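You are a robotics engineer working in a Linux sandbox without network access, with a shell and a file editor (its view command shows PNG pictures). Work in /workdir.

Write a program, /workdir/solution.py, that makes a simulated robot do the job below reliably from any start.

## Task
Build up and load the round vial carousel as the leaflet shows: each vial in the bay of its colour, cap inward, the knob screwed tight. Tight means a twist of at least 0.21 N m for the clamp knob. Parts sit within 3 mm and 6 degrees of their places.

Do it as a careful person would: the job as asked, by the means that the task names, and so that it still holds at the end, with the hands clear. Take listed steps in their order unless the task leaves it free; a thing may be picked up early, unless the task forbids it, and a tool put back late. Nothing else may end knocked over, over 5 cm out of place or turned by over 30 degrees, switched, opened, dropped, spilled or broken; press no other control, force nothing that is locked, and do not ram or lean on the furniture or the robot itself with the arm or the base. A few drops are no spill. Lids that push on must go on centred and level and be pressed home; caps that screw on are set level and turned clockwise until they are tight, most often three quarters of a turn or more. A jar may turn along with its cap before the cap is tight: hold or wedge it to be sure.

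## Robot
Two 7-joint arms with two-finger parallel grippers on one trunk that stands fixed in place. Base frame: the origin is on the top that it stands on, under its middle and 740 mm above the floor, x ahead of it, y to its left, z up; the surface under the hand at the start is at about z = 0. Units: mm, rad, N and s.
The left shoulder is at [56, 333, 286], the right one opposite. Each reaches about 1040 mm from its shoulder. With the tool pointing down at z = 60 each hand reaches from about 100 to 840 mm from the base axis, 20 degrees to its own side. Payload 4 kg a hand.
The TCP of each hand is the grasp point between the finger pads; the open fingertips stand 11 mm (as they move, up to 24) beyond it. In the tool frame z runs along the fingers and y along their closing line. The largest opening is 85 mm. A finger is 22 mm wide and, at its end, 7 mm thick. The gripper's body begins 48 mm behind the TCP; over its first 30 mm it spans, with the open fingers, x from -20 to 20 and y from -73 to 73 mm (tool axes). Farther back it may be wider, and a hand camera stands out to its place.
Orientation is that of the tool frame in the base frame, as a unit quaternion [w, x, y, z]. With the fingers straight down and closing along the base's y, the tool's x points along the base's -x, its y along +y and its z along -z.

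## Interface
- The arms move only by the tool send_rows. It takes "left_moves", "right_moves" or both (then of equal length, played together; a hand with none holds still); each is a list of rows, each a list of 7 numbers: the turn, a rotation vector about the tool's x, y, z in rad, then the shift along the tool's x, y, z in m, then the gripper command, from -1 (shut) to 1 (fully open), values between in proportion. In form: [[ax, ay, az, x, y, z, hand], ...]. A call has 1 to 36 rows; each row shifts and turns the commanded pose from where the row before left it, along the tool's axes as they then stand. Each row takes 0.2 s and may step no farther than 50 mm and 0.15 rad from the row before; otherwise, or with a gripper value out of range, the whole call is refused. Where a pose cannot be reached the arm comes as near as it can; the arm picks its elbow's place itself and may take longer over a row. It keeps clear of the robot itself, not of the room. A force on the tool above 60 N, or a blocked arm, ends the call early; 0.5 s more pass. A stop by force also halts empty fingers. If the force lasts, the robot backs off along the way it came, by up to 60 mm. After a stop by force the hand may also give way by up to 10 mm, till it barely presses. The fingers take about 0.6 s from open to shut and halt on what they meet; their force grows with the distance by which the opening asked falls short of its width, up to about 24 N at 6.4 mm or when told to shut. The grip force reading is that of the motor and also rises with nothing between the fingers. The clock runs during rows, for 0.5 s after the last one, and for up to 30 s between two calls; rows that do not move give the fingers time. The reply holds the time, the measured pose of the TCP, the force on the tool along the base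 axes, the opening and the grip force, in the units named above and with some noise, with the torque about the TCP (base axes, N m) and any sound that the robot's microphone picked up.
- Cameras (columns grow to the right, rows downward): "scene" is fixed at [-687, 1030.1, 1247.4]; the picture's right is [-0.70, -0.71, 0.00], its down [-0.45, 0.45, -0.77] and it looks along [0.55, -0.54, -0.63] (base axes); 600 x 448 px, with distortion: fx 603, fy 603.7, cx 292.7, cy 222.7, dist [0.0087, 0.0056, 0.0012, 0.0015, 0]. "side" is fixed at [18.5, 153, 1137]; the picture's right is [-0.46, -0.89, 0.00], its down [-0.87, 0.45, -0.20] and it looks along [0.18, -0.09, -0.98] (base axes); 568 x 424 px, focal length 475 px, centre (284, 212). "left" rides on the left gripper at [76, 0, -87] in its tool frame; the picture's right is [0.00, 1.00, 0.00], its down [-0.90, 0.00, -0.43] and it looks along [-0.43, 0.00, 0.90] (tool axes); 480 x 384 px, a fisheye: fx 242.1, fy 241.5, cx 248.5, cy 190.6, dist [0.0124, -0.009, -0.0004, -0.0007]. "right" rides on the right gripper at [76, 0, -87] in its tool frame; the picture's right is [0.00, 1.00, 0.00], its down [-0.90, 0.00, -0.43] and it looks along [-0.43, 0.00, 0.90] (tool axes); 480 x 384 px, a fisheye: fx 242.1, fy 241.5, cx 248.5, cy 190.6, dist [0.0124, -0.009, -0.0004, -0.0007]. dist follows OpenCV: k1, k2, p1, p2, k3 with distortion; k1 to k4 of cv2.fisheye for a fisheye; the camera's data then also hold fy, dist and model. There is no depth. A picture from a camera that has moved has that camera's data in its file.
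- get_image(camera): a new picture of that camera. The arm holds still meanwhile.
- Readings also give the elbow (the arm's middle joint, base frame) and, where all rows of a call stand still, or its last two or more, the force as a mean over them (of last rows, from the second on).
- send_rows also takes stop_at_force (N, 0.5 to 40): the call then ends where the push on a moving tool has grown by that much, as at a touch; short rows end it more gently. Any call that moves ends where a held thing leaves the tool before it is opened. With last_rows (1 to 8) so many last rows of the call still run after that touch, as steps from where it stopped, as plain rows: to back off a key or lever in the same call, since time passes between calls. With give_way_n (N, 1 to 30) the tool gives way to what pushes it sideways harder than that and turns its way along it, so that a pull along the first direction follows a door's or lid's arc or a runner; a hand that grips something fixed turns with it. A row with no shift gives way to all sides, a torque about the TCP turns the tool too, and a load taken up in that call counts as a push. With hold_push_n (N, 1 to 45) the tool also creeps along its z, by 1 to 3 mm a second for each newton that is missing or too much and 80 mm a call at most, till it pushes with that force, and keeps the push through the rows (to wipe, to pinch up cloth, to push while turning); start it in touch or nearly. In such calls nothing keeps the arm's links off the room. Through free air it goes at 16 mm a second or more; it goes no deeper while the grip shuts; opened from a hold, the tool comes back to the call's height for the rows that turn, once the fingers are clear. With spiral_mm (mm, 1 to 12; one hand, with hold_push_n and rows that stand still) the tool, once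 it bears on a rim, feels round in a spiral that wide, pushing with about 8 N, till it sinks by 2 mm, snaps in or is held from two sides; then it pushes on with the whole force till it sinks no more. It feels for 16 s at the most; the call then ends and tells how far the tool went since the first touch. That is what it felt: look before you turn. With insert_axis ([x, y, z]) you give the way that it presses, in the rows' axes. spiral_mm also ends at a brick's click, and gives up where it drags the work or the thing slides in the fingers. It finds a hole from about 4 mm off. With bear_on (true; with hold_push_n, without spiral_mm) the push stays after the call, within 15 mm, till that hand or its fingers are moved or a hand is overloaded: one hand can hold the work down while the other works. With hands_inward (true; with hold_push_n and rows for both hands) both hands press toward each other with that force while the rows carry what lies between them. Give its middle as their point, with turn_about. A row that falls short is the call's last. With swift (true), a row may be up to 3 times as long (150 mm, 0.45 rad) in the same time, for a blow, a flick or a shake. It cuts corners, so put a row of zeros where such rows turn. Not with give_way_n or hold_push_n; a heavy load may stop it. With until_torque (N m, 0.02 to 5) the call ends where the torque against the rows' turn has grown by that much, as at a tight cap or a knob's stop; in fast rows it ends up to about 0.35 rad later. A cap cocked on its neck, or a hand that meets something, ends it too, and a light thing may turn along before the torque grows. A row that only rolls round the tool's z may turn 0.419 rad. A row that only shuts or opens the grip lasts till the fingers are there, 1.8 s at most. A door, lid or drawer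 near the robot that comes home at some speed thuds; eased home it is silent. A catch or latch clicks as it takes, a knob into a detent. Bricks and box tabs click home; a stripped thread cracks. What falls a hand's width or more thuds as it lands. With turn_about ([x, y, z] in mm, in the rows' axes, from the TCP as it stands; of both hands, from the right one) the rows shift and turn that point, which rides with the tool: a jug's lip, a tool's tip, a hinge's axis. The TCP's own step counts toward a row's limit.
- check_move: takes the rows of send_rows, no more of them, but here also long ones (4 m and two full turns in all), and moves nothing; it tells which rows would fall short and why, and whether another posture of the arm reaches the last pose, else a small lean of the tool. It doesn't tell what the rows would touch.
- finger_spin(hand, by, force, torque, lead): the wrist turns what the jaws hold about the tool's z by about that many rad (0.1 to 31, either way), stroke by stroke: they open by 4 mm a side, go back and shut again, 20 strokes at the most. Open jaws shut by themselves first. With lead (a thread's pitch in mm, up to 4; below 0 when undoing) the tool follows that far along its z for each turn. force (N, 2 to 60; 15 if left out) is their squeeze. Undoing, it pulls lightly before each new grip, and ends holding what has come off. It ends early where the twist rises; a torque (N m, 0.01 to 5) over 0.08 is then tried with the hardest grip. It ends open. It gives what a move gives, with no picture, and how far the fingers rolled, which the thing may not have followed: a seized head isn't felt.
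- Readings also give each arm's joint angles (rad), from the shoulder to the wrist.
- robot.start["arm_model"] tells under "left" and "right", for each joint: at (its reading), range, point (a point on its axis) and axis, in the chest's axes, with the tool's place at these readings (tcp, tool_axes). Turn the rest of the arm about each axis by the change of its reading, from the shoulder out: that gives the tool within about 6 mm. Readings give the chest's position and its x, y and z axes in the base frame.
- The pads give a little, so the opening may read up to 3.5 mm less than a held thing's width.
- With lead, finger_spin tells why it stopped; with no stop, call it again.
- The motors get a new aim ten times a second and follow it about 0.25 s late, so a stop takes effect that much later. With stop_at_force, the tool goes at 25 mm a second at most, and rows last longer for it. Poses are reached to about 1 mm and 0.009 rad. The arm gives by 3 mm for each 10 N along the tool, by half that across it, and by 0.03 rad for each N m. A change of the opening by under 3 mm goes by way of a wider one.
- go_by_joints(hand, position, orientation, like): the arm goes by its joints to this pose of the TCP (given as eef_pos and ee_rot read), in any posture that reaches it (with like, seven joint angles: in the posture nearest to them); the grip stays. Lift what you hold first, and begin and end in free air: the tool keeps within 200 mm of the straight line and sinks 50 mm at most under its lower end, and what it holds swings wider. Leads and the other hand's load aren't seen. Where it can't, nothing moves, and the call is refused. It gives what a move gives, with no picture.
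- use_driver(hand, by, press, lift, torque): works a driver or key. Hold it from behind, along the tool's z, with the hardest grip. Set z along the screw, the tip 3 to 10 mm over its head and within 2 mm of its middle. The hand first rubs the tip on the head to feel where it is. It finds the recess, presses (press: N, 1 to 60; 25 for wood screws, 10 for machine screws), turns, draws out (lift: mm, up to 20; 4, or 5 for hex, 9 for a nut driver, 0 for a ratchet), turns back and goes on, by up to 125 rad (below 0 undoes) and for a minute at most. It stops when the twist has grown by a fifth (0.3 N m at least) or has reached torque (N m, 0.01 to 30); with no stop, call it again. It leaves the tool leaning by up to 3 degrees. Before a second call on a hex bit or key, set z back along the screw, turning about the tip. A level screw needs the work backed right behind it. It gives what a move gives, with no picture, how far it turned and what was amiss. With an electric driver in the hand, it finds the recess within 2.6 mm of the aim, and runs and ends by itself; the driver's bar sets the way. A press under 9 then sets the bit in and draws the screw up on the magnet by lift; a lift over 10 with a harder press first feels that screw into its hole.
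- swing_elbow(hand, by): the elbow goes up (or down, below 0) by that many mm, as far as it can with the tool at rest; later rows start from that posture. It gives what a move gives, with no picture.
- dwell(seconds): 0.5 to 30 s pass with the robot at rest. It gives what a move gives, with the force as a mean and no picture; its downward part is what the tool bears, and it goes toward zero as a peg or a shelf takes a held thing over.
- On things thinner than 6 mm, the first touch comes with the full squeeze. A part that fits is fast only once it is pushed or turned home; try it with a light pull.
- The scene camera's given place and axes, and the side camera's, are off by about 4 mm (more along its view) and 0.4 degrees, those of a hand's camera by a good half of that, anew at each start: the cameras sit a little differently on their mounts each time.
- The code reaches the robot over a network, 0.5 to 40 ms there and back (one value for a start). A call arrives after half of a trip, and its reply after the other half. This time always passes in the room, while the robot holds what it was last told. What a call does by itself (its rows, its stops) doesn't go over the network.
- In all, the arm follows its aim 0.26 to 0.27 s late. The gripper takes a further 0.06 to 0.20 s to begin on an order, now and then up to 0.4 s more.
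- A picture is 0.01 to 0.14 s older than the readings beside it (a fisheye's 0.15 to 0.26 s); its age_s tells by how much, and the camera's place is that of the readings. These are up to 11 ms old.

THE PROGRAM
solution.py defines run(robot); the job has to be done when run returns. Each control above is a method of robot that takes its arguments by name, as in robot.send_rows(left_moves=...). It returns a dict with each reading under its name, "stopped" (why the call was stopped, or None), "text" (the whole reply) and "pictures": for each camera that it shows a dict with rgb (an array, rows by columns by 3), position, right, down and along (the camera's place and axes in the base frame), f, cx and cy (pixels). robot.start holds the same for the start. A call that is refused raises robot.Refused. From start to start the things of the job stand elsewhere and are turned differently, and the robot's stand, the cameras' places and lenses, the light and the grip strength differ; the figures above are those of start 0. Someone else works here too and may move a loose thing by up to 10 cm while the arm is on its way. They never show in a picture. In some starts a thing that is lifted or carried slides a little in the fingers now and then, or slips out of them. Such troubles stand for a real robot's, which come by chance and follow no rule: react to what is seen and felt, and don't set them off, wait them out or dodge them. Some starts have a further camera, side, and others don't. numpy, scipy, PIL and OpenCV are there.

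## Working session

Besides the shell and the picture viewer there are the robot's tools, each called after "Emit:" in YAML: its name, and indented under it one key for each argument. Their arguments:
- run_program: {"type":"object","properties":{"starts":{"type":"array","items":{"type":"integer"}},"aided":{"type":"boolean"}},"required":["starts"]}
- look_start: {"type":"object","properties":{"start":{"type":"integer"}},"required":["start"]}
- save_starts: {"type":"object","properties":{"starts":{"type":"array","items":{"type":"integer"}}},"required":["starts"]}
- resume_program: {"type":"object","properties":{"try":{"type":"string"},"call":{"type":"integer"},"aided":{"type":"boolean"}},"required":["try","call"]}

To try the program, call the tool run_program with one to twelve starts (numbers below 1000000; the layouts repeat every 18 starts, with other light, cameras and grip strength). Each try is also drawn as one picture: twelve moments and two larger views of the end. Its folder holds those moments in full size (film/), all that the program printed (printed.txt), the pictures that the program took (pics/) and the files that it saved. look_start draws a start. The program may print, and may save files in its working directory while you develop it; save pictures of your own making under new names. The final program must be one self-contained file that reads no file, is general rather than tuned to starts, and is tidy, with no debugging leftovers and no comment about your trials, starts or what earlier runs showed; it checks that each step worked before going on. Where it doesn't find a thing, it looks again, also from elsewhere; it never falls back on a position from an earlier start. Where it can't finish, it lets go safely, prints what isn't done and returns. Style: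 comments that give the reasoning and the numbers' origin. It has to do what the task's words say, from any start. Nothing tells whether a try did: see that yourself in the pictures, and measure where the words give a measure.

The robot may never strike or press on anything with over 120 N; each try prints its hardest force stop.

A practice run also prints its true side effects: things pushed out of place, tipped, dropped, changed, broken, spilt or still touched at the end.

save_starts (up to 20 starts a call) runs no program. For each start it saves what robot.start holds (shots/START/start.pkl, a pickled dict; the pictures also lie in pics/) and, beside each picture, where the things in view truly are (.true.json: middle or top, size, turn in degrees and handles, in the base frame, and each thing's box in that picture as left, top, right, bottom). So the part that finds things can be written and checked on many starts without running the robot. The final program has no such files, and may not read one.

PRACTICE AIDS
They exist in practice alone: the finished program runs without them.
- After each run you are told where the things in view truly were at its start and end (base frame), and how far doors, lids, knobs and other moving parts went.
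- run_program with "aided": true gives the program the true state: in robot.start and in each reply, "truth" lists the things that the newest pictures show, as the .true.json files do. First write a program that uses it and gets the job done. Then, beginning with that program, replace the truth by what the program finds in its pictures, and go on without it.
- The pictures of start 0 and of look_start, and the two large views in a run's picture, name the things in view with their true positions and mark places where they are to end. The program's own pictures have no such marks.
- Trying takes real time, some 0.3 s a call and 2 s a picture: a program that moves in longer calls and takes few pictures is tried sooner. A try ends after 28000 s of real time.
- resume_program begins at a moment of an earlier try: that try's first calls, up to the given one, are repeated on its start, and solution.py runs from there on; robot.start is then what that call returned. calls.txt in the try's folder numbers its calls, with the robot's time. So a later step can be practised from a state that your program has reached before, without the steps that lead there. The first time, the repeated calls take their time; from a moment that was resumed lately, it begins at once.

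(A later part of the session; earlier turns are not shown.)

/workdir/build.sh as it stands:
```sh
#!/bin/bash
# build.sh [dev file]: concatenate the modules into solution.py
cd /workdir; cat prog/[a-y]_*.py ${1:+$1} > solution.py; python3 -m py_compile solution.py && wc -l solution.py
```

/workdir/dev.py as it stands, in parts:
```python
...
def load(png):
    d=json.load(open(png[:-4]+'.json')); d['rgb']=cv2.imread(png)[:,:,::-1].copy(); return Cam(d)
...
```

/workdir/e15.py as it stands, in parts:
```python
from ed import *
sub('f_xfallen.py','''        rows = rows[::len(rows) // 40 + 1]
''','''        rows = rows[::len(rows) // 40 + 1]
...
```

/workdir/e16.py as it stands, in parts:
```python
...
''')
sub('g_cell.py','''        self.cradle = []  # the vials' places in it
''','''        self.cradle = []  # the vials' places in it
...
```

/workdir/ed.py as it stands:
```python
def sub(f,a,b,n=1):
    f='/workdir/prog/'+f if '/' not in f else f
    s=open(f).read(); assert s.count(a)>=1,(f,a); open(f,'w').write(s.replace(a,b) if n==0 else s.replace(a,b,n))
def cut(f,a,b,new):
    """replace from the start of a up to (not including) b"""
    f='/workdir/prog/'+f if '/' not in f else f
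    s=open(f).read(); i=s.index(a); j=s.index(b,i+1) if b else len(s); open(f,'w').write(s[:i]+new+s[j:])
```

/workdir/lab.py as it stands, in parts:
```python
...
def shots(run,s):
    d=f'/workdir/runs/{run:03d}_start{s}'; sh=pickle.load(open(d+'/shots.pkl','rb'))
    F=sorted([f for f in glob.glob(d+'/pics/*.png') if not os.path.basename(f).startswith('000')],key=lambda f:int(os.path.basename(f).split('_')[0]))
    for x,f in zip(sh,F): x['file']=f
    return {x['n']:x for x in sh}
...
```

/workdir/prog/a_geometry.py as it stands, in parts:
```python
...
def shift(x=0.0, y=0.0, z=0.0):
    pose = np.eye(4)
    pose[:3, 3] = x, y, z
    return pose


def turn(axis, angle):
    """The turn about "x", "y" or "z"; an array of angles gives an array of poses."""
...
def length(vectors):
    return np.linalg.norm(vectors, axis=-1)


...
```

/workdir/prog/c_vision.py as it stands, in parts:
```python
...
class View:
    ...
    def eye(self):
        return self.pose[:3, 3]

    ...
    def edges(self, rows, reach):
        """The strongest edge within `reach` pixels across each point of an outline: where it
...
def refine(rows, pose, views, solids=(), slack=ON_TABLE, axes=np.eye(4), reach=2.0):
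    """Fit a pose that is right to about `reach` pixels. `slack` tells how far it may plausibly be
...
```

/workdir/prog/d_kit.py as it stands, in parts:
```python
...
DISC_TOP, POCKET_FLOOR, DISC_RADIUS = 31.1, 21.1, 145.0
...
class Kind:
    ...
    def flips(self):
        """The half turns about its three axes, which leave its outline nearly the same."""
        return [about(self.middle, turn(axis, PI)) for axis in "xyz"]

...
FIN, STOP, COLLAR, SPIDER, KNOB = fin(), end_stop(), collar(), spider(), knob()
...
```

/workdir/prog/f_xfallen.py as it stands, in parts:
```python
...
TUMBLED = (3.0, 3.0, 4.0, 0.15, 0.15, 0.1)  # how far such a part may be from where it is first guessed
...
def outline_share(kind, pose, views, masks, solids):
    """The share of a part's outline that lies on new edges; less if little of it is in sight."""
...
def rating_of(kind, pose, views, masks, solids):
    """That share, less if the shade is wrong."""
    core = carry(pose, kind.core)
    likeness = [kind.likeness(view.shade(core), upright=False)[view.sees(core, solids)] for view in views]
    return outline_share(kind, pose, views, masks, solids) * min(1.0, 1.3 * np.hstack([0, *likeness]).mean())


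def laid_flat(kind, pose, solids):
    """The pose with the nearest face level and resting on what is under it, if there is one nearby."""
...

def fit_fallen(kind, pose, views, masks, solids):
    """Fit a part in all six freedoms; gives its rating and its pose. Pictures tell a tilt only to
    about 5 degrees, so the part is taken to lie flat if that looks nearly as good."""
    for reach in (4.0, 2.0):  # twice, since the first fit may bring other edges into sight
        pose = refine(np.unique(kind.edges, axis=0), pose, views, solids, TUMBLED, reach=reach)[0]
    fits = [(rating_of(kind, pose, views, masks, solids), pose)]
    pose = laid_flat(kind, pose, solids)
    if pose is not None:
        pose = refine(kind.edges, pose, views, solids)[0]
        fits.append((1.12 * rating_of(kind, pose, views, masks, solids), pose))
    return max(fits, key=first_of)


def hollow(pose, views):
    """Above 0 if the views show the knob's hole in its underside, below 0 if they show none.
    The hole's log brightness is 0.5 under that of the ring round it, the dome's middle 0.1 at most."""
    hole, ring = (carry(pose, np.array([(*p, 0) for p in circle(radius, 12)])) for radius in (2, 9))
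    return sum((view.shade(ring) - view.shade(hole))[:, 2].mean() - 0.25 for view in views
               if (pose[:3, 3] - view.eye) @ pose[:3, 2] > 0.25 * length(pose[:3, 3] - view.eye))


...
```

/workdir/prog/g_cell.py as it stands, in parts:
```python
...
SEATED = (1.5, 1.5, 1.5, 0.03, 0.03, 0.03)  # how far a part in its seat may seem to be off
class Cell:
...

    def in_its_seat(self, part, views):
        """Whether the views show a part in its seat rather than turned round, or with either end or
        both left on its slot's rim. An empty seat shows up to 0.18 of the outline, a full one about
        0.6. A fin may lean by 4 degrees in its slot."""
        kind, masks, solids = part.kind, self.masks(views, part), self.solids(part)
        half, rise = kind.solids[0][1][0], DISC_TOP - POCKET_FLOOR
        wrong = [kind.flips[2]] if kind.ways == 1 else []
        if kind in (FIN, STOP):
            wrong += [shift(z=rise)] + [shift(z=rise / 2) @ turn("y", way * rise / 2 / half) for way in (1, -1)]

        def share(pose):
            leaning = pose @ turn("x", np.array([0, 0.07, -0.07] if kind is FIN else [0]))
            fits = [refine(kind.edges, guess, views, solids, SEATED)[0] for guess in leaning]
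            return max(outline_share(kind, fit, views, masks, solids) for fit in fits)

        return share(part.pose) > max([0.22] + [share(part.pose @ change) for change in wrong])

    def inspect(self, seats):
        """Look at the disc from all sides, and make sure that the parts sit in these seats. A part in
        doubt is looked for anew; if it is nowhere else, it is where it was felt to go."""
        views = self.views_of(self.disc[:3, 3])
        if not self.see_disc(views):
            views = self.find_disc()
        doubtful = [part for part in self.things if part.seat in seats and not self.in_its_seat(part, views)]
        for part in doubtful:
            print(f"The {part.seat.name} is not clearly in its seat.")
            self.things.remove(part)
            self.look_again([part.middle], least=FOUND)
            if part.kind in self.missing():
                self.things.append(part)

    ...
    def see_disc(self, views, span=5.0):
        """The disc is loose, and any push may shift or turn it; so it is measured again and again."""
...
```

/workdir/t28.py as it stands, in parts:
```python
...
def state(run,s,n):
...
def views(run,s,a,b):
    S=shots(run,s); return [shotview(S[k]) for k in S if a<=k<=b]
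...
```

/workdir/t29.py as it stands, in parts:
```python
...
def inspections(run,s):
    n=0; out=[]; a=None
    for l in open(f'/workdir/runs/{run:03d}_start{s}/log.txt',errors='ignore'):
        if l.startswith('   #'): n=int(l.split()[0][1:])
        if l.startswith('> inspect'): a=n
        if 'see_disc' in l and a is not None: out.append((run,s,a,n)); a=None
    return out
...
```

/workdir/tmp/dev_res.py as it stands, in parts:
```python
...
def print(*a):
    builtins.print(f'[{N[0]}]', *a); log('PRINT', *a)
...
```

```bash
cd /workdir && cat src/dev_log.py; cat mkres.py; cat t28.py; ls runs | tail -30
```

```text
# ---- development logging ----
import sys, pickle, time, traceback, builtins, functools
np.set_printoptions(precision=1, suppress=True, linewidth=200)
LOG = open('log.txt', 'w')
N = [0, 0.0]
def log(*a):
    LOG.write(' '.join(str(x) for x in a) + '\n'); LOG.flush()
def print(*a):
    builtins.print(f'[{N[0]}]', *a); log('PRINT', *a)
def pz(p): return np.r_[p[:3, 3], np.degrees(yaw_of(p))]
def short(x):
    if isinstance(x, np.ndarray): return (str(pz(x)) + (f'~{np.degrees(np.arccos(np.clip(x[2,2],-1,1))):.0f}' if x[2, 2] < 0.9999 else '')) if x.shape == (4, 4) else str(x) if x.size < 8 else f'arr{x.shape}'
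    if isinstance(x, (Kind, Seat)): return x.name
    if isinstance(x, Thing): return x.kind.name + short(x.pose)
    if isinstance(x, Arm): return x.side
    if isinstance(x, Grip): return f'G(w{x.width} {x.pose[:3,3]} z{x.pose[:3,2]}{" shallow" * x.shallow})'
    if isinstance(x, Leg): return f'{x.arm.side} {short(x.grip)}' + ('' if x.place is None else ' at ' + short(x.place))
    if isinstance(x, Move): return f'Move({short(x.part)} {" >> ".join(short(l) for l in x.legs)} cost {x.cost:.1f} -> {short(x.seat or x.spot)})'
    if isinstance(x, (float, np.floating)): return f'{x:.2f}'
    if isinstance(x, (tuple, list)): return '(' + ' '.join(short(y) for y in x) + ')' if len(x) < 5 else f'list{len(x)}'
    if isinstance(x, (View, Plan, Job, Cell, Planner, dict)): return ''
    return str(x)
class Proxy:
    def __init__(s, r): s.r = r; s.start = r.start; s.Refused = r.Refused
    def __getattr__(s, name):
        def f(**k):
            N[0] += 1
            try: r = getattr(s.r, name)(**k)
            except s.Refused as e: log(f'   #{N[0]} {name} REFUSED {e}'); raise
            side = k.get('hand') or k.get('camera') or ('left' if 'left_moves' in k else 'right')
            o = {a: (len(v) if 'moves' in a else v) for a, v in k.items() if a not in ('position', 'orientation', 'like', 'hand', 'insert_axis')}
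            N[1] = r.get('time', N[1])
            tail = ''
            if name == 'check_move': tail = r['text'][:200].replace('\n', ' | ') if 'fall short' in r['text'] else ''
            elif side in MIRROR and name != 'get_image':
                tail = f"p{np.array(r[side+'_eef_pos'])} F{np.array(r[side+'_ft_force'])} T{np.array(r[side+'_wrist_torque'])*100} w{r[side+'_width']} g{r[side+'_grip_force']}"
                if name == 'finger_spin' or 'hold_push_n' in k or r.get('stopped'): tail += ' | ' + ' | '.join(l for l in r['text'].split('\n') if not l.startswith(('left_', 'right_', 'chest', 'time')))[:400]
                elif 'sound' in r['text']: tail += ' | ' + ' | '.join(l for l in r['text'].split('\n') if 'sound' in l)
            log(f"   #{N[0]} t{N[1]:.0f} {name} {o} {tail}")
            return r
        return f
def trace(owner, name, before=True):
    f = getattr(owner, name) if owner else globals()[name]; static = owner and isinstance(owner.__dict__.get(name), staticmethod)
    @functools.wraps(f)
    def g(*a, **k):
        if before: log(f'> {name}', *[short(x) for x in a])
        t = time.process_time(); r = f(*a, **k)
        if r is not None or not before: log(f'< {name}', *([] if before else [short(x) for x in a[:2]]), '=', short(r), f'cpu{time.process_time()-t:.1f}')
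        return r
    setattr(owner, name, staticmethod(g) if static else g) if owner else globals().__setitem__(name, g)
KINDS = {k.name: k for k in PARTS + [RACK, LEAFLET]}
SHOTS = []
def true_things(readings):
    truth = readings.get('truth') or []
    return truth['things'] if isinstance(truth, dict) else truth
_look = Arm.look
def look(self):
    v = _look(self); v.n = N[0]
    SHOTS.append(dict(n=N[0], side=self.side, mount=self.mount, table=self.table, tool=self.tool, width=self.width, held=self.held, load=self.load and self.load.kind.name, truth=self.readings.get('truth')))
    if self.load:
        c = self.load.middle; t = min(true_things(self.readings), key=lambda t: length(np.array(t['centre']) - c), default=None)
        if t and length(np.array(t['centre']) - c) < 25: log('  HELD', self.load.kind.name, 'off', (np.array(t['centre']) - c) @ self.load.pose[:3, :3], 'tilt', t.get('tilt'), 'yaw', round(t['yaw'] - pz(self.load.pose)[3]) % 90)
    pickle.dump(SHOTS, open('shots.pkl', 'wb'))
    return v
Arm.look = look
STATES = {}
def snapshot(c):
    seats = sum(c.steps, [])
    STATES[N[0]] = dict(disc=c.disc, corner=c.corner, border=c.border, fixed=list(c.fixed), cradle=c.cradle, things=[(t.kind.name, t.pose, seats.index(t.seat) if t.seat else None, t.fallen) for t in c.things],
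                        arms=[(a.aim, a.opening, a.mount, a.table) for a in c.arms])
    pickle.dump(STATES, open('states.pkl', 'wb'))
def restore(c, s):
    seats = sum(c.steps, [])
    c.border = s['border']; c.disc, c.corner, c.fixed, c.cradle = s['disc'], s['corner'], s['fixed'], s['cradle']
    c.things = [Thing(KINDS[n], p, None if k is None else seats[k], f) for n, p, k, f in s['things']]
    for a, v in zip(c.arms, s['arms']): a.aim, a.opening, a.mount, a.table = v
def before(owner, name, hook):
    f = getattr(owner, name)
    def g(*a, **k): hook(*a, **k); return f(*a, **k)
    setattr(owner, name, g)
before(Job, 'carry_out', lambda self, move: (log(f'STATE {N[0]} t{N[1]:.0f}', short(move)), snapshot(self.cell)))
before(Cell, 'look_round', lambda self, *a: snapshot(self))
before(Cell, 'inspect', lambda self, *a: snapshot(self))
def truth_note(self, part):
    t = min(true_things(self.arms[0].readings), key=lambda t: length(np.array(t['centre']) - part.middle), default=None)
    log('FALLEN', short(part), 'middle', part.middle, 'truth', t and (t['name'], t['centre'], t['yaw'], t.get('tilt')))
_accept = Cell.accept
def accept(self, *a):
    n = len(self.things); _accept(self, *a)
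    for part in self.things[n:]: truth_note(self, part)
Cell.accept = accept
_share = outline_share
def outline_share(kind, pose, *a):
    r = _share(kind, pose, *a)
    if sys._getframe(1).f_code.co_name != 'rating_of': log('  INSPECT', kind.name, short(pose), f'{r:.2f}')
    return r
for o, names in ((Job, 'close_on reach_in hand_over lower let_go fit set_down screw_on scrape recover'), (Cell, 'look_round find_disc inspect')):
    for n in names.split(): trace(o, n)
trace(Cell, 'spot', False)
_assemble = Job.assemble
def assemble(self):
    log('STOCK', len(self.cell.things), *[short(t) for t in self.cell.things]); trace(None, 'locate', False); _assemble(self)
Job.assemble = assemble
_see = Cell.see_disc
def see_disc(self, *a):
    r = _see(self, *a); log('  see_disc', r, pz(self.disc)); return r
Cell.see_disc = see_disc
_run = run
def run(robot):
    t = time.time()
    try: _run(Proxy(robot))
    except Exception: log(traceback.format_exc()); builtins.print(traceback.format_exc()[-600:])
    builtins.print(f'calls {N[0]} robot time {N[1]:.0f} real {time.time()-t:.0f}')
# mkres.py RUN START CALL [PARTS]: dev file that resumes at a call (a STATE call, or one at which a part is held over its seat)
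import sys,pickle,base64,re,zlib
run,s,n=int(sys.argv[1]),sys.argv[2],int(sys.argv[3]); parts=int(sys.argv[4]) if len(sys.argv)>4 else 1
d=f'/workdir/runs/{run:03d}_start{s}/'
ST=pickle.load(open(d+'states.pkl','rb')); k=max(k for k in ST if k<=n); st=ST[k]
held=None
if k<n:
    line=[l for l in open(d+'log.txt',errors='ignore') if l.startswith(f'STATE {k} ')][-1]
    sh=min((x for x in pickle.load(open(d+'shots.pkl','rb')) if x['n']>=n),key=lambda x:x['n'])
    pos=[float(x) for x in re.search(r'\[([^\]]*)\]',line)[1].split()][:3]
    held=dict(side=sh['side'],held=sh['held'],kind=sh['load'],pos=pos,seat=line.split('-> ')[1].strip()[:-1],tool=sh['tool'])
    print(line.strip(),sh['n'],sh['load'])
blob=base64.b64encode(zlib.compress(pickle.dumps((st,held)))).decode()
open('/workdir/tmp/dev_res.py','w').write(open('/workdir/src/dev_log.py').read()+f'''
import base64, zlib
def _run(robot):
    st, held = pickle.loads(zlib.decompress(base64.b64decode("{blob}")))
    N[0] = {n}; job = Job(robot); c = job.cell; restore(c, st)
    for a in c.arms: a.aim = a.tool
    c.views = []
    goal = len(c.open_seats()) - {parts}
    trace(None, 'locate', False)
    if held:
        arm = c.arms[held['side'] == 'left']; kind = KINDS[held['kind']]
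        arm.load = min(c.loose(kind), key=lambda t: length(t.pose[:3, 3] - held['pos'])); arm.held = held['held']; arm.opening = 0.0
        arm.grip = Grip(inverse(arm.held), kind.holds[0][1], kind.gap); part = arm.load
        seat = min((s for s in c.due() if s.kind is kind), key=lambda s: apart(c.disc @ s.pose, held['tool']))
        with attempt():
            job.fit(arm, seat); job.let_go(arm); part.seat = seat; c.set_disc(c.disc)
    while len(c.open_seats()) > goal and c.due() and not any(a.load for a in c.arms): job.advance(c.due())
    builtins.print('calls', N[0])
''')
from lab import *
KINDS={k.name:k for k in PARTS+[RACK,LEAFLET]}
def state(run,s,n):
    ST=pickle.load(open(f'/workdir/runs/{run:03d}_start{s}/states.pkl','rb')); st=ST[max(k for k in ST if k<=n)]
    m=Mock(globals(),s if s<18 else 0); c=Cell(m); seats=sum(c.steps,[])
    c.disc,c.corner,c.fixed,c.cradle=st['disc'],st['corner'],st['fixed'],st['cradle']
    c.things=[Thing(KINDS[n],p,None if k is None else seats[k],f) for n,p,k,f in st['things']]
    c.border=st.get('border',c.disc[1,3]-385); S=shots(run,s); first=min(ST); c.views=[]
    for a,v in zip(c.arms,st['arms']): a.mount,a.table=v[2:]
    for k in sorted(S)[:14]:
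        if k<=first:
            a=c.arms[S[k]['side']=='left']; c.views.append(shotview({**S[k],'table':a.table},a.mount))
    for a in c.arms: a.readings.update(m.set(a.side,drawn_in(a.side,MIRROR[a.side]*PI/3,0)))
    return c
def views(run,s,a,b):
    S=shots(run,s); return [shotview(S[k]) for k in S if a<=k<=b]
def desc(kind,p):
    return f'{carry(p,kind.middle[None])[0].round(1)} yaw {np.degrees(yaw_of(p)):.0f} tilt {np.degrees(np.arccos(np.clip(p[2,2],-1,1))):.0f}'
if __name__=='__main__':
    c=state(20,5,117); V=views(20,5,129,140); M=c.masks(V); S=c.solids(); ims=[]
    mid=shift(452.3,315.8,31)@turn('z',np.radians(61.2))
    for f in (np.eye(4),turn('z',PI),turn('x',PI),turn('y',PI)):
        r,p=fit_fallen(FIN,mid@f@shift(z=-17),V,M,S); print(round(r,2),desc(FIN,p))
    for v in V: v.image=255*(v.rgb/255.)**0.7; ims.append(crop(v,(452,316,31),60,4))
    save('a',mont(ims,4))
020_start12
020_start3
020_start5
021_start12
021_start13
021_start14
021_start15
021_start16
021_start17
021_start21
021_start22
021_start5
021_start6
021_start7
021_start8
022_start3
022_start8
026_start1001
026_start1002
026_start1004
026_start1008
026_start1013
026_start1029
026_start1046
026_start1048
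026_start1051
026_start1053
026_start1054
026_start1057
027_start1051
```

```bash
cd /workdir && cat > e17.py <<'EOF'
from ed import *
cut('f_xfallen.py','def fit_fallen','def hollow','''def fit_fallen(kind, pose, views, masks, solids):
    """Fit a part in all six freedoms; gives its rating and its pose. Pictures tell a tilt only to
    about 5 degrees, so the part is taken to lie flat if that looks nearly as good, and a fit with
    only three freedoms counts for a little more."""
    for reach in (4.0, 2.0):  # twice, since the first fit may bring other edges into sight
        pose = refine(np.unique(kind.edges, axis=0), pose, views, solids, TUMBLED, reach=reach)[0]
    rating, level = rating_of(kind, pose, views, masks, solids), laid_flat(kind, pose, solids)
    if level is not None:
        level = refine(kind.edges, level, views, solids)[0]
        level_rating = rating_of(kind, level, views, masks, solids)
        if level_rating > 0.8 * rating:
            return max(rating, 1.12 * level_rating), level
    return rating, pose


''')
EOF
python3 e17.py; ./build.sh src/dev_log.py; export OMP_NUM_THREADS=1 OPENBLAS_NUM_THREADS=1; python3 bench.py list | head -60; head -20 lab.py
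```

```text
2496 solution.py
(20, 12, 434, 'end stop') 2 2 [([184.0, 451.0, 17.0], -177.0, 0)]
(20, 3, 442, 'end stop') 2 2 [([74.0, 83.0, 6.0], -76.0, 90)]
(20, 3, 728, 'knob') 2 0 []
(20, 3, 753, 'knob') 2 0 []
(20, 3, 846, 'knob') 2 0 []
(20, 3, 986, 'knob') 2 0 []
(20, 5, 103, 'fin') 2 2 [([451.0, 316.0, 31.0], -119.0, 0)]
(20, 5, 140, 'fin') 15 1 [([649.0, 191.0, 5.0], 8.0, 90)]
(20, 5, 335, 'fin') 2 0 [([649.0, 191.0, 5.0], 8.0, 90)]
(20, 5, 371, 'fin') 2 0 [([649.0, 191.0, 5.0], 8.0, 90)]
(20, 5, 406, 'fin') 2 0 [([649.0, 191.0, 5.0], 8.0, 90)]
(20, 5, 440, 'fin') 2 0 [([649.0, 191.0, 5.0], 8.0, 90)]
(20, 5, 475, 'fin') 2 0 [([649.0, 191.0, 5.0], 8.0, 90)]
(20, 5, 509, 'fin') 2 0 [([649.0, 191.0, 5.0], 8.0, 90)]
(20, 5, 543, 'fin') 2 0 [([649.0, 191.0, 5.0], 8.0, 90)]
(20, 5, 577, 'fin') 2 0 [([649.0, 191.0, 5.0], 8.0, 90)]
(20, 5, 611, 'fin') 2 0 [([649.0, 191.0, 5.0], 8.0, 90)]
(20, 5, 646, 'fin') 2 0 [([649.0, 191.0, 5.0], 8.0, 90)]
(21, 14, 47, 'fin') 2 2 [([369.0, 357.0, 22.0], -90.0, 0)]
(21, 14, 171, 'fin') 21 7 [([451.0, 30.0, 38.0], 0.0, 4)]
(21, 14, 551, 'fin') 2 2 [([236.0, 356.0, 22.0], -90.0, 7)]
(21, 17, 563, 'collar') 2 0 []
(21, 22, 131, 'fin') 4 4 [([451.0, 96.0, 38.0], 0.0, 5)]
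(21, 22, 691, 'spider') 2 0 []
(21, 6, 244, 'fin') 2 2 [([304.0, 353.0, 22.0], -91.0, 0)]
(21, 6, 762, 'knob') 2 0 []
(21, 7, 45, 'fin') 2 2 [([404.0, 456.0, 22.0], -90.0, 0)]
(21, 7, 763, 'spider') 2 0 []
(21, 8, 293, 'fin') 2 2 [([252.0, 95.0, 38.0], -179.0, 5)]
(21, 8, 640, 'collar') 2 0 []
(26, 1004, 287, 'fin') 20 14 [([270.0, 259.0, 2.0], -36.0, 90)]
(26, 1004, 543, 'fin') 18 12 [([270.0, 259.0, 2.0], -36.0, 90)]
(26, 1029, 183, 'fin') 15 3 [([377.0, 296.0, 2.0], 176.0, 90)]
(26, 1029, 468, 'fin') 19 7 [([233.0, 406.0, 22.0], -90.0, 0), ([267.0, 406.0, 22.0], -90.0, 0), ([173.0, -41.0, 2.0], 1.0, 90), ([377.0, 296.0, 2.0], 176.0, 90)]
(26, 1029, 749, 'fin') 2 2 [([248.0, 329.0, 17.0], -124.0, 0), ([173.0, -41.0, 2.0], 1.0, 90), ([377.0, 296.0, 2.0], 176.0, 90)]
(26, 1029, 789, 'fin') 33 18 [([173.0, -41.0, 2.0], 1.0, 90), ([377.0, 296.0, 2.0], 176.0, 90)]
(26, 1046, 346, 'end stop') 2 2 [([544.0, 451.0, 17.0], -159.0, 0)]
(26, 1051, 245, 'fin') 2 2 [([356.0, 428.0, 31.0], -124.0, 0), ([192.0, 35.0, 2.0], -1.0, 90)]
(26, 1051, 324, 'fin') 16 5 [([233.0, 456.0, 22.0], -90.0, 0), ([267.0, 456.0, 22.0], -90.0, 0), ([301.0, 456.0, 22.0], -90.0, 0), ([192.0, 35.0, 2.0], -1.0, 90)]
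(26, 1051, 849, 'end stop') 2 2 [([154.0, -3.0, 17.0], 90.0, 0)]
(26, 1057, 292, 'fin') 2 2 [([224.0, 337.0, 16.0], -87.0, 90), ([448.0, 97.0, 43.0], 0.0, 9)]
(26, 1057, 332, 'fin') 2 2 [([224.0, 366.0, 16.0], -86.0, 90), ([448.0, 97.0, 43.0], 0.0, 9)]
(26, 1057, 376, 'fin') 2 2 [([224.0, 395.0, 16.0], -86.0, 90), ([448.0, 97.0, 43.0], 0.0, 9)]
(27, 1051, 226, 'fin') 18 4 [([285.0, 370.0, 2.0], -142.0, 90)]
import glob,pickle,time,json,os,sys
exec(''.join(open(f).read() for f in sorted(glob.glob('/workdir/prog/[a-y]_*.py'))))
np.set_printoptions(precision=2,suppress=True,linewidth=160)
STARTS=[0,1,2,3,4,5,7,8,10,11,12,13,14,15,17]
def save(name,rgb,z=1):
    rgb=np.clip(rgb,0,255).astype(np.uint8)
    if z!=1: rgb=cv2.resize(rgb,None,fx=z,fy=z,interpolation=cv2.INTER_CUBIC)
    cv2.imwrite('/workdir/tmp/'+name+'.png',np.ascontiguousarray(rgb[:,:,::-1]) if rgb.ndim==3 else rgb)
def up(a): return a[::-1,::-1]   # plan array -> picture with +x up and +y left
def mont(ims,nc=2):
    ims=list(ims); h=max(i.shape[0] for i in ims); w=max(i.shape[1] for i in ims)
    ims=[np.dstack([i]*3) if i.ndim==2 else i for i in ims]
    ims=[np.pad(i,((0,h-i.shape[0]+2),(0,w-i.shape[1]+2),(0,0))) for i in ims]
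    while len(ims)%nc: ims.append(ims[0]*0)
    return np.vstack([np.hstack(ims[i:i+nc]) for i in range(0,len(ims),nc)])
def survey(s,cal=True):
    d=pickle.load(open(glob.glob(f'/workdir/runs/01[56]_start{s}/survey.pkl')[0],'rb'))
    V={side:[View(p,blocks=moved(t,hand_solids(w))) for p,t,w in [v for v in d[side] if v]] for side in MIRROR}
    cache=f'/workdir/tmp/cal{s}.pkl'
    if cal:
```

```bash
cd /workdir && export OMP_NUM_THREADS=1 OPENBLAS_NUM_THREADS=1; cat > t52.py <<'EOF'
from t29 import *
import re
_os=outline_share; REC=[]
def one2(args):
    run,s,a,b=args; c=state(run,s,a); V=views(run,s,a+1,b); c.see_disc(V); out=f'{run}/{s} #{a} {len(V)}v: '
    S=pickle.load(open(f'/workdir/runs/{run:03d}_start{s}/shots.pkl','rb')); T=[]
    for x in S:
        if a<x['n']<=b and x['truth']: T+= x['truth']['things'] if isinstance(x['truth'],dict) else x['truth']
    done=[st for st in c.steps if all(any(t.seat is q for t in c.things) for q in st)][-1]
    t0=time.time()
    for part in [t for t in c.things if t.seat in done]:
        kind, masks, solids = part.kind, c.masks(V, part), c.solids(part)
        half, rise = kind.solids[0][1][0], DISC_TOP - POCKET_FLOOR
        wrong = [kind.flips[2]] if kind.ways == 1 else []
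        if kind in (FIN, STOP):
            wrong += [shift(z=rise)] + [shift(z=rise / 2) @ turn("y", way * rise / 2 / half) for way in (1, -1)]
        def share(pose):
            leaning = pose @ turn("x", np.array([0, 0.07, -0.07] if kind is FIN else [0]))
            fits = [refine(kind.edges, guess, V, solids, SEATED)[0] for guess in leaning]
            return max(outline_share(kind, fit, V, masks, solids) for fit in fits)
        r=share(part.pose); w=[share(part.pose@x) for x in wrong]
        t=min(T,key=lambda t:length(np.array(t['centre'])-part.middle),default=None)
        tr=f"(z{t['centre'][2]:.0f} t{t.get('tilt')})" if t and length(np.array(t['centre'])-part.middle)<14 else ''
        out+=f"{'' if r>max([0.22]+w) else '!!'}{kind.name[:3]} {r:.2f}/{max(w,default=0):.2f}{tr} "
    return out+f' cpu {time.time()-t0:.0f}'
if __name__=='__main__':
    J=[j for d in sorted(glob.glob('/workdir/runs/02[16]_start*')) for j in inspections(int(d.split('/')[-1][:3]),int(d.split('start')[1]))]
    print(len(J))
    for r in Pool(2).imap(one2,J): print(r,flush=True)
EOF
timeout 570 python3 t52.py > tmp/insp.txt 2>&1; grep -c . tmp/insp.txt; grep '!!' tmp/insp.txt; tail -3 tmp/insp.txt
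```

```text
157
21/17 #292 4v: fin 0.65/0.44(z38 t5) fin 0.70/0.54(z38 t0) fin 0.66/0.45(z38 t0) !!fin 0.62/0.64(z38 t0)  cpu 4
21/5 #322 4v: fin 0.59/0.51(z38 t0) !!fin 0.53/0.57(z38 t0) fin 0.46/0.37(z38 t0) fin 0.58/0.55(z38 t0)  cpu 5
26/1002 #326 4v: fin 0.68/0.44(z38 t0) fin 0.69/0.51(z38 t0) !!fin 0.39/0.51(z43 t9) fin 0.55/0.39(z38 t0)  cpu 4
26/1057 #179 4v: !!fin 0.33/0.43(z43 t9) fin 0.55/0.39(z38 t0) fin 0.73/0.51(z38 t0) fin 0.61/0.43(z38 t0)  cpu 4
26/1057 #809 4v: col 0.62/0.00  cpu 0
26/1057 #846 4v: spi 0.75/0.00  cpu 0
26/1057 #893 4v: kno 0.58/0.00  cpu 0
```

```bash
cd /workdir && grep -E "fin|end" tmp/insp.txt | sed -E 's/\(z38 t[0-9]\)//g' | awk '{print}' | head -70
```

```text
21/12 #152 4v: fin 0.59/0.37 fin 0.55/0.39 fin 0.55/0.37 fin 0.62/0.41  cpu 4
21/12 #286 4v: fin 0.56/0.42 fin 0.61/0.47 fin 0.55/0.37 fin 0.48/0.34  cpu 4
21/12 #437 4v: end 0.58/0.40 end 0.61/0.33 end 0.58/0.32 end 0.62/0.28  cpu 1
21/13 #166 4v: fin 0.57/0.40 fin 0.57/0.37 fin 0.69/0.48 fin 0.51/0.38  cpu 4
21/13 #299 4v: fin 0.63/0.47 fin 0.63/0.44 fin 0.62/0.42 fin 0.62/0.56  cpu 5
21/13 #441 4v: end 0.61/0.44 end 0.62/0.38 end 0.55/0.34 end 0.62/0.30  cpu 2
21/14 #221 4v: fin 0.56/0.43 fin 0.73/0.52 fin 0.61/0.53 fin 0.65/0.43  cpu 4
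21/14 #658 4v: fin 0.64/0.45 fin 0.65/0.55 fin 0.65/0.54 fin 0.62/0.35  cpu 4
21/14 #791 4v: end 0.70/0.57 end 0.66/0.30 end 0.59/0.36 end 0.66/0.37  cpu 1
21/15 #172 4v: fin 0.61/0.37 fin 0.61/0.39 fin 0.72/0.54 fin 0.59/0.44  cpu 4
21/15 #298 4v: fin 0.56/0.40 fin 0.55/0.39 fin 0.57/0.40 fin 0.63/0.43  cpu 4
21/15 #453 4v: end 0.62/0.30 end 0.63/0.34 end 0.57/0.26 end 0.63/0.33  cpu 1
21/16 #162 4v: fin 0.68/0.43 fin 0.65/0.60 fin 0.76/0.50 fin 0.62/0.38  cpu 4
21/16 #295 4v: fin 0.69/0.48 fin 0.62/0.53 fin 0.60/0.41 fin 0.59/0.56  cpu 4
21/16 #496 4v: end 0.68/0.49 end 0.66/0.32 end 0.57/0.33 end 0.68/0.30  cpu 2
21/17 #162 4v: fin 0.56/0.35 fin 0.53/0.36 fin 0.69/0.46 fin 0.57/0.36  cpu 4
21/17 #292 4v: fin 0.65/0.44 fin 0.70/0.54 fin 0.66/0.45 !!fin 0.62/0.64  cpu 4
21/17 #421 4v: end 0.60/0.33 end 0.68/0.50 end 0.47/0.27 end 0.61/0.23  cpu 2
21/21 #159 4v: fin 0.62/0.39 fin 0.60/0.53 fin 0.74/0.53 fin 0.58/0.42  cpu 4
21/21 #288 4v: fin 0.62/0.52 fin 0.59/0.41 fin 0.67/0.42 fin 0.76/0.54  cpu 5
21/21 #593 4v: end 0.49/0.38 end 0.66/0.35 end 0.60/0.32 end 0.66/0.36  cpu 2
21/22 #162 4v: fin 0.63/0.40 fin 0.63/0.48 fin 0.74/0.54 fin 0.64/0.43  cpu 5
21/22 #347 4v: fin 0.65/0.46 fin 0.59/0.57 fin 0.63/0.42 fin 0.58/0.51  cpu 5
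21/22 #520 4v: end 0.62/0.36 end 0.66/0.35 end 0.66/0.29 end 0.66/0.33  cpu 2
21/5 #192 4v: fin 0.62/0.42 fin 0.68/0.46 fin 0.74/0.51 fin 0.60/0.41  cpu 5
21/5 #322 4v: fin 0.59/0.51 !!fin 0.53/0.57 fin 0.46/0.37 fin 0.58/0.55  cpu 5
21/5 #457 4v: end 0.62/0.28 end 0.61/0.25 end 0.63/0.31 end 0.68/0.62  cpu 1
21/6 #168 4v: fin 0.55/0.37 fin 0.54/0.37 fin 0.68/0.47 fin 0.53/0.38  cpu 5
21/6 #347 4v: fin 0.64/0.41 fin 0.63/0.43 fin 0.65/0.55 fin 0.65/0.52  cpu 5
21/6 #543 4v: end 0.65/0.45 end 0.67/0.27 end 0.54/0.32 end 0.64/0.27  cpu 2
21/7 #203 4v: fin 0.67/0.44 fin 0.74/0.50 fin 0.67/0.43 fin 0.61/0.42  cpu 5
21/7 #331 4v: fin 0.60/0.47 fin 0.70/0.44 fin 0.63/0.43 fin 0.69/0.48  cpu 6
21/7 #586 4v: end 0.47/0.36 end 0.63/0.34 end 0.66/0.33 end 0.66/0.33  cpu 2
21/8 #190 4v: fin 0.61/0.41 fin 0.56/0.43 fin 0.70/0.47 fin 0.62/0.37  cpu 4
21/8 #324 4v: fin 0.58/0.41 fin 0.67/0.54 fin 0.63/0.40 fin 0.59/0.52  cpu 4
21/8 #504 4v: end 0.63/0.25 end 0.66/0.27 end 0.63/0.25 end 0.65/0.35  cpu 1
26/1001 #271 4v: fin 0.56/0.36 fin 0.67/0.49 fin 0.51/0.36 fin 0.56/0.33  cpu 4
26/1001 #421 4v: fin 0.55/0.37 fin 0.61/0.43 fin 0.55/0.50 fin 0.55/0.39  cpu 4
26/1001 #591 4v: end 0.50/0.43 end 0.63/0.53 end 0.61/0.56 end 0.47/0.35  cpu 2
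26/1002 #160 4v: fin 0.69/0.44 fin 0.66/0.52 fin 0.67/0.40 fin 0.62/0.41  cpu 4
26/1002 #326 4v: fin 0.68/0.44 fin 0.69/0.51 !!fin 0.39/0.51(z43 t9) fin 0.55/0.39  cpu 4
26/1002 #479 4v: end 0.66/0.29 end 0.57/0.28 end 0.61/0.35 end 0.56/0.28  cpu 1
26/1004 #166 4v: fin 0.63/0.42 fin 0.56/0.38 fin 0.65/0.44 fin 0.62/0.39  cpu 4
26/1008 #167 4v: fin 0.61/0.41 fin 0.55/0.37 fin 0.62/0.47 fin 0.54/0.35  cpu 4
26/1008 #301 4v: fin 0.62/0.43 fin 0.65/0.45 fin 0.66/0.47 fin 0.61/0.50  cpu 4
26/1008 #449 4v: end 0.65/0.54 end 0.61/0.32 end 0.64/0.37 end 0.64/0.33  cpu 2
26/1013 #169 4v: fin 0.63/0.39 fin 0.60/0.49 fin 0.76/0.52 fin 0.60/0.43  cpu 4
26/1013 #318 4v: fin 0.59/0.42 fin 0.69/0.52 fin 0.57/0.37 fin 0.57/0.45  cpu 4
26/1013 #493 4v: end 0.63/0.31 end 0.62/0.29 end 0.59/0.30 end 0.60/0.34  cpu 1
26/1029 #171 4v: fin 0.59/0.43 fin 0.50/0.40 fin 0.66/0.51 fin 0.54/0.43  cpu 4
26/1046 #168 4v: fin 0.57/0.39 fin 0.57/0.43 fin 0.70/0.48 fin 0.59/0.45  cpu 4
26/1046 #306 4v: fin 0.53/0.41 fin 0.58/0.36 fin 0.65/0.43 fin 0.63/0.48  cpu 4
26/1046 #485 4v: end 0.52/0.33 end 0.61/0.29 end 0.59/0.24 end 0.64/0.28  cpu 2
26/1048 #171 4v: fin 0.56/0.43 fin 0.57/0.42 fin 0.66/0.46 fin 0.55/0.37  cpu 4
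26/1048 #315 4v: fin 0.64/0.39 fin 0.64/0.52 fin 0.61/0.41 fin 0.62/0.48  cpu 4
26/1048 #456 4v: end 0.63/0.29 end 0.65/0.36 end 0.53/0.28 end 0.56/0.33  cpu 2
26/1051 #312 4v: fin 0.54/0.35 fin 0.66/0.48 fin 0.56/0.38 fin 0.60/0.40  cpu 4
26/1051 #676 4v: fin 0.58/0.46 fin 0.58/0.42 fin 0.62/0.44 fin 0.44/0.40(z43 t9)  cpu 4
26/1051 #964 4v: end 0.65/0.34 end 0.52/0.24 end 0.63/0.32 end 0.56/0.32  cpu 1
26/1053 #170 4v: fin 0.58/0.41 fin 0.54/0.45 fin 0.64/0.46 fin 0.52/0.35  cpu 4
26/1053 #316 4v: fin 0.63/0.39 fin 0.65/0.46 fin 0.65/0.46 fin 0.62/0.43  cpu 4
26/1053 #450 4v: end 0.60/0.54 end 0.58/0.40 end 0.63/0.32 end 0.59/0.28  cpu 1
26/1054 #167 4v: fin 0.61/0.40 fin 0.65/0.44 fin 0.76/0.58 fin 0.65/0.44  cpu 4
26/1054 #301 4v: fin 0.60/0.44 fin 0.66/0.48 fin 0.59/0.44 fin 0.66/0.48  cpu 4
26/1054 #451 4v: end 0.65/0.48 end 0.66/0.37 end 0.62/0.34 end 0.62/0.29  cpu 1
26/1057 #179 4v: !!fin 0.33/0.43(z43 t9) fin 0.55/0.39 fin 0.73/0.51 fin 0.61/0.43  cpu 4
26/1057 #486 4v: fin 0.69/0.41 fin 0.57/0.41 fin 0.64/0.46 fin 0.63/0.51  cpu 4
26/1057 #636 4v: end 0.52/0.40 end 0.66/0.32 end 0.65/0.38 end 0.68/0.30  cpu 1
```

```bash
cd /workdir && export OMP_NUM_THREADS=1 OPENBLAS_NUM_THREADS=1; cat > t53.py <<'EOF'
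from t29 import *
import re
def one2(args):
    run,s,a,b=args; c=state(run,s,a); V=views(run,s,a+1,b); c.see_disc(V); out=[]
    S=pickle.load(open(f'/workdir/runs/{run:03d}_start{s}/shots.pkl','rb')); T=[]
    for x in S:
        if a<x['n']<=b and x['truth']: T+= x['truth']['things'] if isinstance(x['truth'],dict) else x['truth']
    done=[st for st in c.steps if all(any(t.seat is q for t in c.things) for q in st)][-1]
    for part in [t for t in c.things if t.seat in done and t.kind in (FIN,STOP)]:
        kind, masks, solids = part.kind, c.masks(V, part), c.solids(part)
        half, rise = kind.solids[0][1][0], DISC_TOP - POCKET_FLOOR
        wrong = [np.eye(4),kind.flips[2] if kind is FIN else shift(z=30)]
        wrong += [shift(z=rise)] + [shift(z=rise / 2) @ turn("y", way * rise / 2 / half) for way in (1, -1)]
        top=replace(kind,edges=kind.edges[kind.edges[:,2]>19])
        def share(kind,pose,sl):
            leaning = pose @ turn("x", np.array([0, 0.07, -0.07] if kind.name=='fin' else [0]))
            fits = [refine(kind.edges, guess, V, solids, sl)[0] for guess in leaning]
            return max(outline_share(kind, fit, V, masks, solids) for fit in fits)
        t=min(T,key=lambda t:length(np.array(t['centre'])-part.middle),default=None)
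        A=[share(kind,part.pose@x,SEATED) for x in wrong]; B=[share(top,part.pose@x,SEATED) for x in wrong]; C=[share(top,part.pose@x,(1,1,0,0,0,0)) for x in wrong]
        out.append((f'{run}/{s} #{a} {part.seat.name}',t['centre'][2],t.get('tilt'),A,B,C))
    return out
if __name__=='__main__':
    J=[j for d in sorted(glob.glob('/workdir/runs/02[16]_start*')) for j in inspections(int(d.split('/')[-1][:3]),int(d.split('start')[1]))]
    J=[j for j in J if j[2]<800]
    R=sum(Pool(2).map(one2,J,1),[]); pickle.dump(R,open('tmp/insp.pkl','wb'))
    for k,nm in ((3,'all'),(4,'top'),(5,'top, stiff')):
        print(nm)
        for r in sorted(R,key=lambda r:r[k][0]/max(r[k][1:]))[:12]: print('  ',r[:3],np.round(r[k],2))
        print('  lowest seated',sorted(round(r[k][0],2) for r in R if r[1]<40)[:10])
EOF
timeout 575 python3 t53.py
```

```text
all
   ('26/1002 #326 fin at the pink bay', 43.0, 9) [0.39 0.28 0.39 0.51 0.4 ]
   ('26/1057 #179 fin at the purple bay', 43.0, 9) [0.33 0.33 0.35 0.43 0.3 ]
   ('21/5 #322 fin at the teal bay', 38.0, 0) [0.53 0.37 0.25 0.57 0.36]
   ('21/17 #292 fin at the pink bay', 38.0, 0) [0.62 0.45 0.33 0.37 0.64]
   ('21/22 #347 fin at the teal bay', 38.0, 3) [0.59 0.46 0.35 0.39 0.57]
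   ('21/16 #295 fin at the pink bay', 38.0, 0) [0.59 0.44 0.28 0.33 0.56]
   ('21/5 #322 fin at the pink bay', 38.0, 0) [0.58 0.38 0.33 0.34 0.55]
   ('26/1001 #591 end stop at the orange bay', 38.0, 0) [0.61 0.17 0.22 0.24 0.56]
   ('21/16 #162 fin at the purple bay', 38.0, 0) [0.65 0.43 0.33 0.34 0.6 ]
   ('26/1051 #676 fin at the teal bay', 43.0, 9) [0.44 0.34 0.35 0.4  0.34]
   ('21/5 #457 end stop at the orange bay', 38.0, 0) [0.68 0.19 0.13 0.2  0.62]
   ('26/1001 #421 fin at the pink bay', 38.0, 0) [0.55 0.39 0.26 0.28 0.5 ]
  lowest seated [np.float32(0.46), np.float32(0.47), np.float32(0.47), np.float32(0.47), np.float32(0.48), np.float32(0.49), np.float32(0.5), np.float32(0.5), np.float32(0.51), np.float32(0.51)]
top
   ('26/1002 #326 fin at the pink bay', 43.0, 9) [0.35 0.25 0.48 0.52 0.31]
   ('26/1057 #179 fin at the purple bay', 43.0, 9) [0.38 0.32 0.43 0.47 0.32]
   ('21/6 #543 end stop at the pink bay', 38.0, 0) [0.53 0.01 0.29 0.17 0.6 ]
   ('26/1013 #493 end stop at the pink bay', 38.0, 0) [0.56 0.05 0.22 0.17 0.6 ]
   ('21/17 #292 fin at the pink bay', 38.0, 0) [0.62 0.45 0.31 0.43 0.64]
   ('21/5 #322 fin at the teal bay', 38.0, 0) [0.52 0.36 0.28 0.54 0.48]
   ('26/1008 #301 fin at the pink bay', 38.0, 0) [0.6  0.43 0.33 0.62 0.46]
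   ('26/1002 #479 end stop at the pink bay', 38.0, 0) [0.63 0.02 0.31 0.39 0.65]
   ('26/1001 #591 end stop at the pink bay', 38.0, 0) [0.47 0.01 0.25 0.48 0.41]
   ('21/13 #299 fin at the pink bay', 38.0, 0) [0.6  0.44 0.26 0.39 0.61]
   ('21/16 #496 end stop at the pink bay', 38.0, 0) [0.57 0.03 0.32 0.57 0.31]
   ('21/16 #295 fin at the pink bay', 38.0, 0) [0.59 0.43 0.27 0.41 0.6 ]
  lowest seated [np.float32(0.46), np.float32(0.46), np.float32(0.47), np.float32(0.47), np.float32(0.49), np.float32(0.5), np.float32(0.5), np.float32(0.5), np.float32(0.51), np.float32(0.51)]
top, stiff
   ('26/1002 #326 fin at the pink bay', 43.0, 9) [0.18 0.25 0.25 0.53 0.27]
   ('26/1051 #676 fin at the teal bay', 43.0, 9) [0.37 0.27 0.21 0.59 0.26]
   ('26/1057 #179 fin at the purple bay', 43.0, 9) [0.28 0.23 0.24 0.34 0.28]
   ('26/1048 #315 fin at the teal bay', 38.0, 5) [0.56 0.5  0.33 0.42 0.37]
   ('21/21 #288 fin at the teal bay', 38.0, 0) [0.55 0.47 0.2  0.28 0.27]
   ('26/1048 #171 fin at the orange bay', 38.0, 4) [0.46 0.39 0.24 0.25 0.25]
   ('26/1001 #271 fin at the orange bay', 38.0, 0) [0.53 0.44 0.18 0.23 0.23]
   ('21/22 #347 fin at the teal bay', 38.0, 3) [0.56 0.47 0.23 0.33 0.32]
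   ('21/12 #286 fin at the teal bay', 38.0, 0) [0.49 0.39 0.28 0.29 0.26]
   ('26/1029 #171 fin at the orange bay', 38.0, 4) [0.5  0.39 0.22 0.3  0.31]
   ('21/5 #322 fin at the teal bay', 38.0, 0) [0.44 0.35 0.14 0.25 0.23]
   ('26/1002 #160 fin at the orange bay', 38.0, 0) [0.48 0.38 0.25 0.26 0.26]
  lowest seated [np.float32(0.39), np.float32(0.4), np.float32(0.42), np.float32(0.42), np.float32(0.42), np.float32(0.43), np.float32(0.43), np.float32(0.43), np.float32(0.44), np.float32(0.44)]
```

```bash
cd /workdir && cat > e18.py <<'EOF'
from ed import *
cut('g_cell.py','    def in_its_seat','    def inspect','''    def in_its_seat(self, part, views):
        """Whether the views show a part in its seat rather than turned round, or with either end or
        both left on its slot's rim. An empty seat shows up to 0.18 of the outline, a full one about
        0.6. Of a part in a slot only the top tells, and a fin may lean there by 4 degrees."""
        kind, masks, solids = part.kind, self.masks(views, part), self.solids(part)
        shape, slack, wrong = kind, SEATED, [kind.flips[2]] if kind.ways == 1 else []
        if kind in (FIN, STOP):
            half, rise = kind.solids[0][1][0], DISC_TOP - POCKET_FLOOR
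            shape, slack = replace(kind, edges=kind.edges[kind.edges[:, 2] > 19]), (1, 1, 0, 0, 0, 0)
            wrong += [shift(z=rise)] + [shift(z=rise / 2) @ turn("y", way * rise / 2 / half) for way in (1, -1)]

        def share(pose):
            leaning = pose @ turn("x", np.array([0, 0.07, -0.07] if kind is FIN else [0]))
            fits = [refine(shape.edges, guess, views, solids, slack)[0] for guess in leaning]
            return max(outline_share(shape, fit, views, masks, solids) for fit in fits)

        return share(part.pose) > max([0.22] + [share(part.pose @ change) for change in wrong])

''')
EOF
python3 e18.py; grep -n "in_its_seat" -A3 prog/g_cell.py | head -20; ./build.sh src/dev_log.py; grep -vE "fin|end" tmp/insp.txt | tr ' ' '\n' | grep -E "^[01]\.[0-9]+/" | sort | head -8; grep -E "pur|tea" tmp/insp.txt | head -30
```

```text
270:    def in_its_seat(self, part, views):
271-        """Whether the views show a part in its seat rather than turned round, or with either end or
272-        both left on its slot's rim. An empty seat shows up to 0.18 of the outline, a full one about
273-        0.6. Of a part in a slot only the top tells, and a fin may lean there by 4 degrees."""
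--
294:        doubtful = [part for part in self.things if part.seat in seats and not self.in_its_seat(part, views)]
295-        for part in doubtful:
296-            print(f"The {part.seat.name} is not clearly in its seat.")
297-            self.things.remove(part)
2497 solution.py
0.47/0.39(z39
0.49/0.00
0.51/0.00
0.51/0.00
0.51/0.00
0.52/0.00
0.52/0.00
0.52/0.41(z39
21/12 #597 4v: pur 0.59/0.49(z39 t90) tea 0.59/0.46(z39 t90) pin 0.54/0.41(z39 t90) ora 0.60/0.48(z39 t90)  cpu 1
21/13 #573 4v: pur 0.47/0.39(z39 t90) tea 0.57/0.41(z39 t90) pin 0.54/0.41(z39 t90) ora 0.65/0.48(z39 t90)  cpu 1
21/14 #912 4v: pur 0.56/0.46(z39 t90) tea 0.61/0.46(z39 t90) pin 0.63/0.50(z39 t90) ora 0.60/0.51(z39 t90)  cpu 1
21/15 #571 4v: pur 0.59/0.44(z39 t90) tea 0.59/0.44(z39 t90) pin 0.59/0.45(z41 t87) ora 0.66/0.49(z39 t90)  cpu 1
21/16 #623 4v: pur 0.60/0.44(z39 t90) tea 0.64/0.48(z39 t90) pin 0.65/0.45(z39 t90) ora 0.68/0.51(z39 t90)  cpu 1
21/17 #551 4v: pur 0.55/0.37(z39 t90) tea 0.54/0.45(z39 t90) pin 0.55/0.44(z39 t90) ora 0.62/0.52(z39 t90)  cpu 1
21/21 #711 4v: pur 0.58/0.45(z39 t90) tea 0.63/0.46(z39 t90) pin 0.60/0.45(z39 t90) ora 0.62/0.50(z39 t90)  cpu 1
21/22 #642 4v: pur 0.59/0.44(z39 t90) tea 0.60/0.51(z39 t90) pin 0.60/0.50(z39 t90) ora 0.61/0.48(z39 t90)  cpu 1
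21/5 #578 4v: pur 0.56/0.45(z39 t90) tea 0.64/0.49(z39 t90) pin 0.58/0.47(z39 t90) ora 0.64/0.46(z39 t90)  cpu 2
21/6 #673 4v: pur 0.56/0.48(z39 t90) tea 0.56/0.49(z39 t90) pin 0.57/0.46(z39 t90) ora 0.62/0.48(z39 t90)  cpu 2
21/7 #712 4v: pur 0.62/0.47(z39 t90) tea 0.62/0.48(z39 t90) pin 0.60/0.47(z39 t90) ora 0.62/0.49(z39 t90)  cpu 1
21/8 #628 4v: pur 0.59/0.42(z39 t90) tea 0.56/0.48(z39 t90) pin 0.58/0.48(z39 t90) ora 0.61/0.47(z39 t90)  cpu 1
26/1001 #722 4v: pur 0.61/0.47(z39 t90) tea 0.54/0.35(z39 t90) pin 0.52/0.41(z39 t90) ora 0.66/0.49(z39 t90)  cpu 1
26/1002 #631 4v: pur 0.61/0.46(z39 t90) tea 0.63/0.47(z39 t90) pin 0.59/0.44(z39 t90) ora 0.67/0.46(z39 t90)  cpu 1
26/1008 #572 4v: pur 0.54/0.43(z39 t90) tea 0.60/0.46(z39 t90) pin 0.56/0.45(z39 t90) ora 0.68/0.49(z39 t90)  cpu 1
26/1013 #608 4v: pur 0.59/0.41(z39 t90) tea 0.56/0.48(z39 t90) pin 0.61/0.42(z39 t90) ora 0.69/0.50(z39 t90)  cpu 1
26/1046 #612 4v: pur 0.60/0.45(z39 t90) tea 0.56/0.42(z39 t90) pin 0.58/0.45(z39 t90) ora 0.64/0.52(z39 t90)  cpu 1
26/1048 #581 4v: pur 0.55/0.43(z39 t90) tea 0.59/0.48(z39 t90) pin 0.58/0.45(z39 t90) ora 0.66/0.49(z39 t90)  cpu 1
26/1051 #1092 4v: pur 0.58/0.45(z39 t90) tea 0.60/0.47(z39 t90) pin 0.61/0.43(z39 t90) ora 0.59/0.47(z39 t90)  cpu 1
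26/1053 #585 4v: pur 0.55/0.42(z39 t90) tea 0.55/0.41(z39 t90) pin 0.58/0.46(z39 t90) ora 0.61/0.45(z39 t90)  cpu 1
26/1054 #572 4v: pur 0.63/0.44(z39 t90) tea 0.63/0.45(z39 t90) pin 0.62/0.47(z39 t90) ora 0.67/0.48(z39 t90)  cpu 1
26/1057 #769 4v: pur 0.55/0.44(z39 t90) tea 0.61/0.45(z39 t90) pin 0.61/0.47(z39 t90) ora 0.63/0.50(z39 t90)  cpu 1
```

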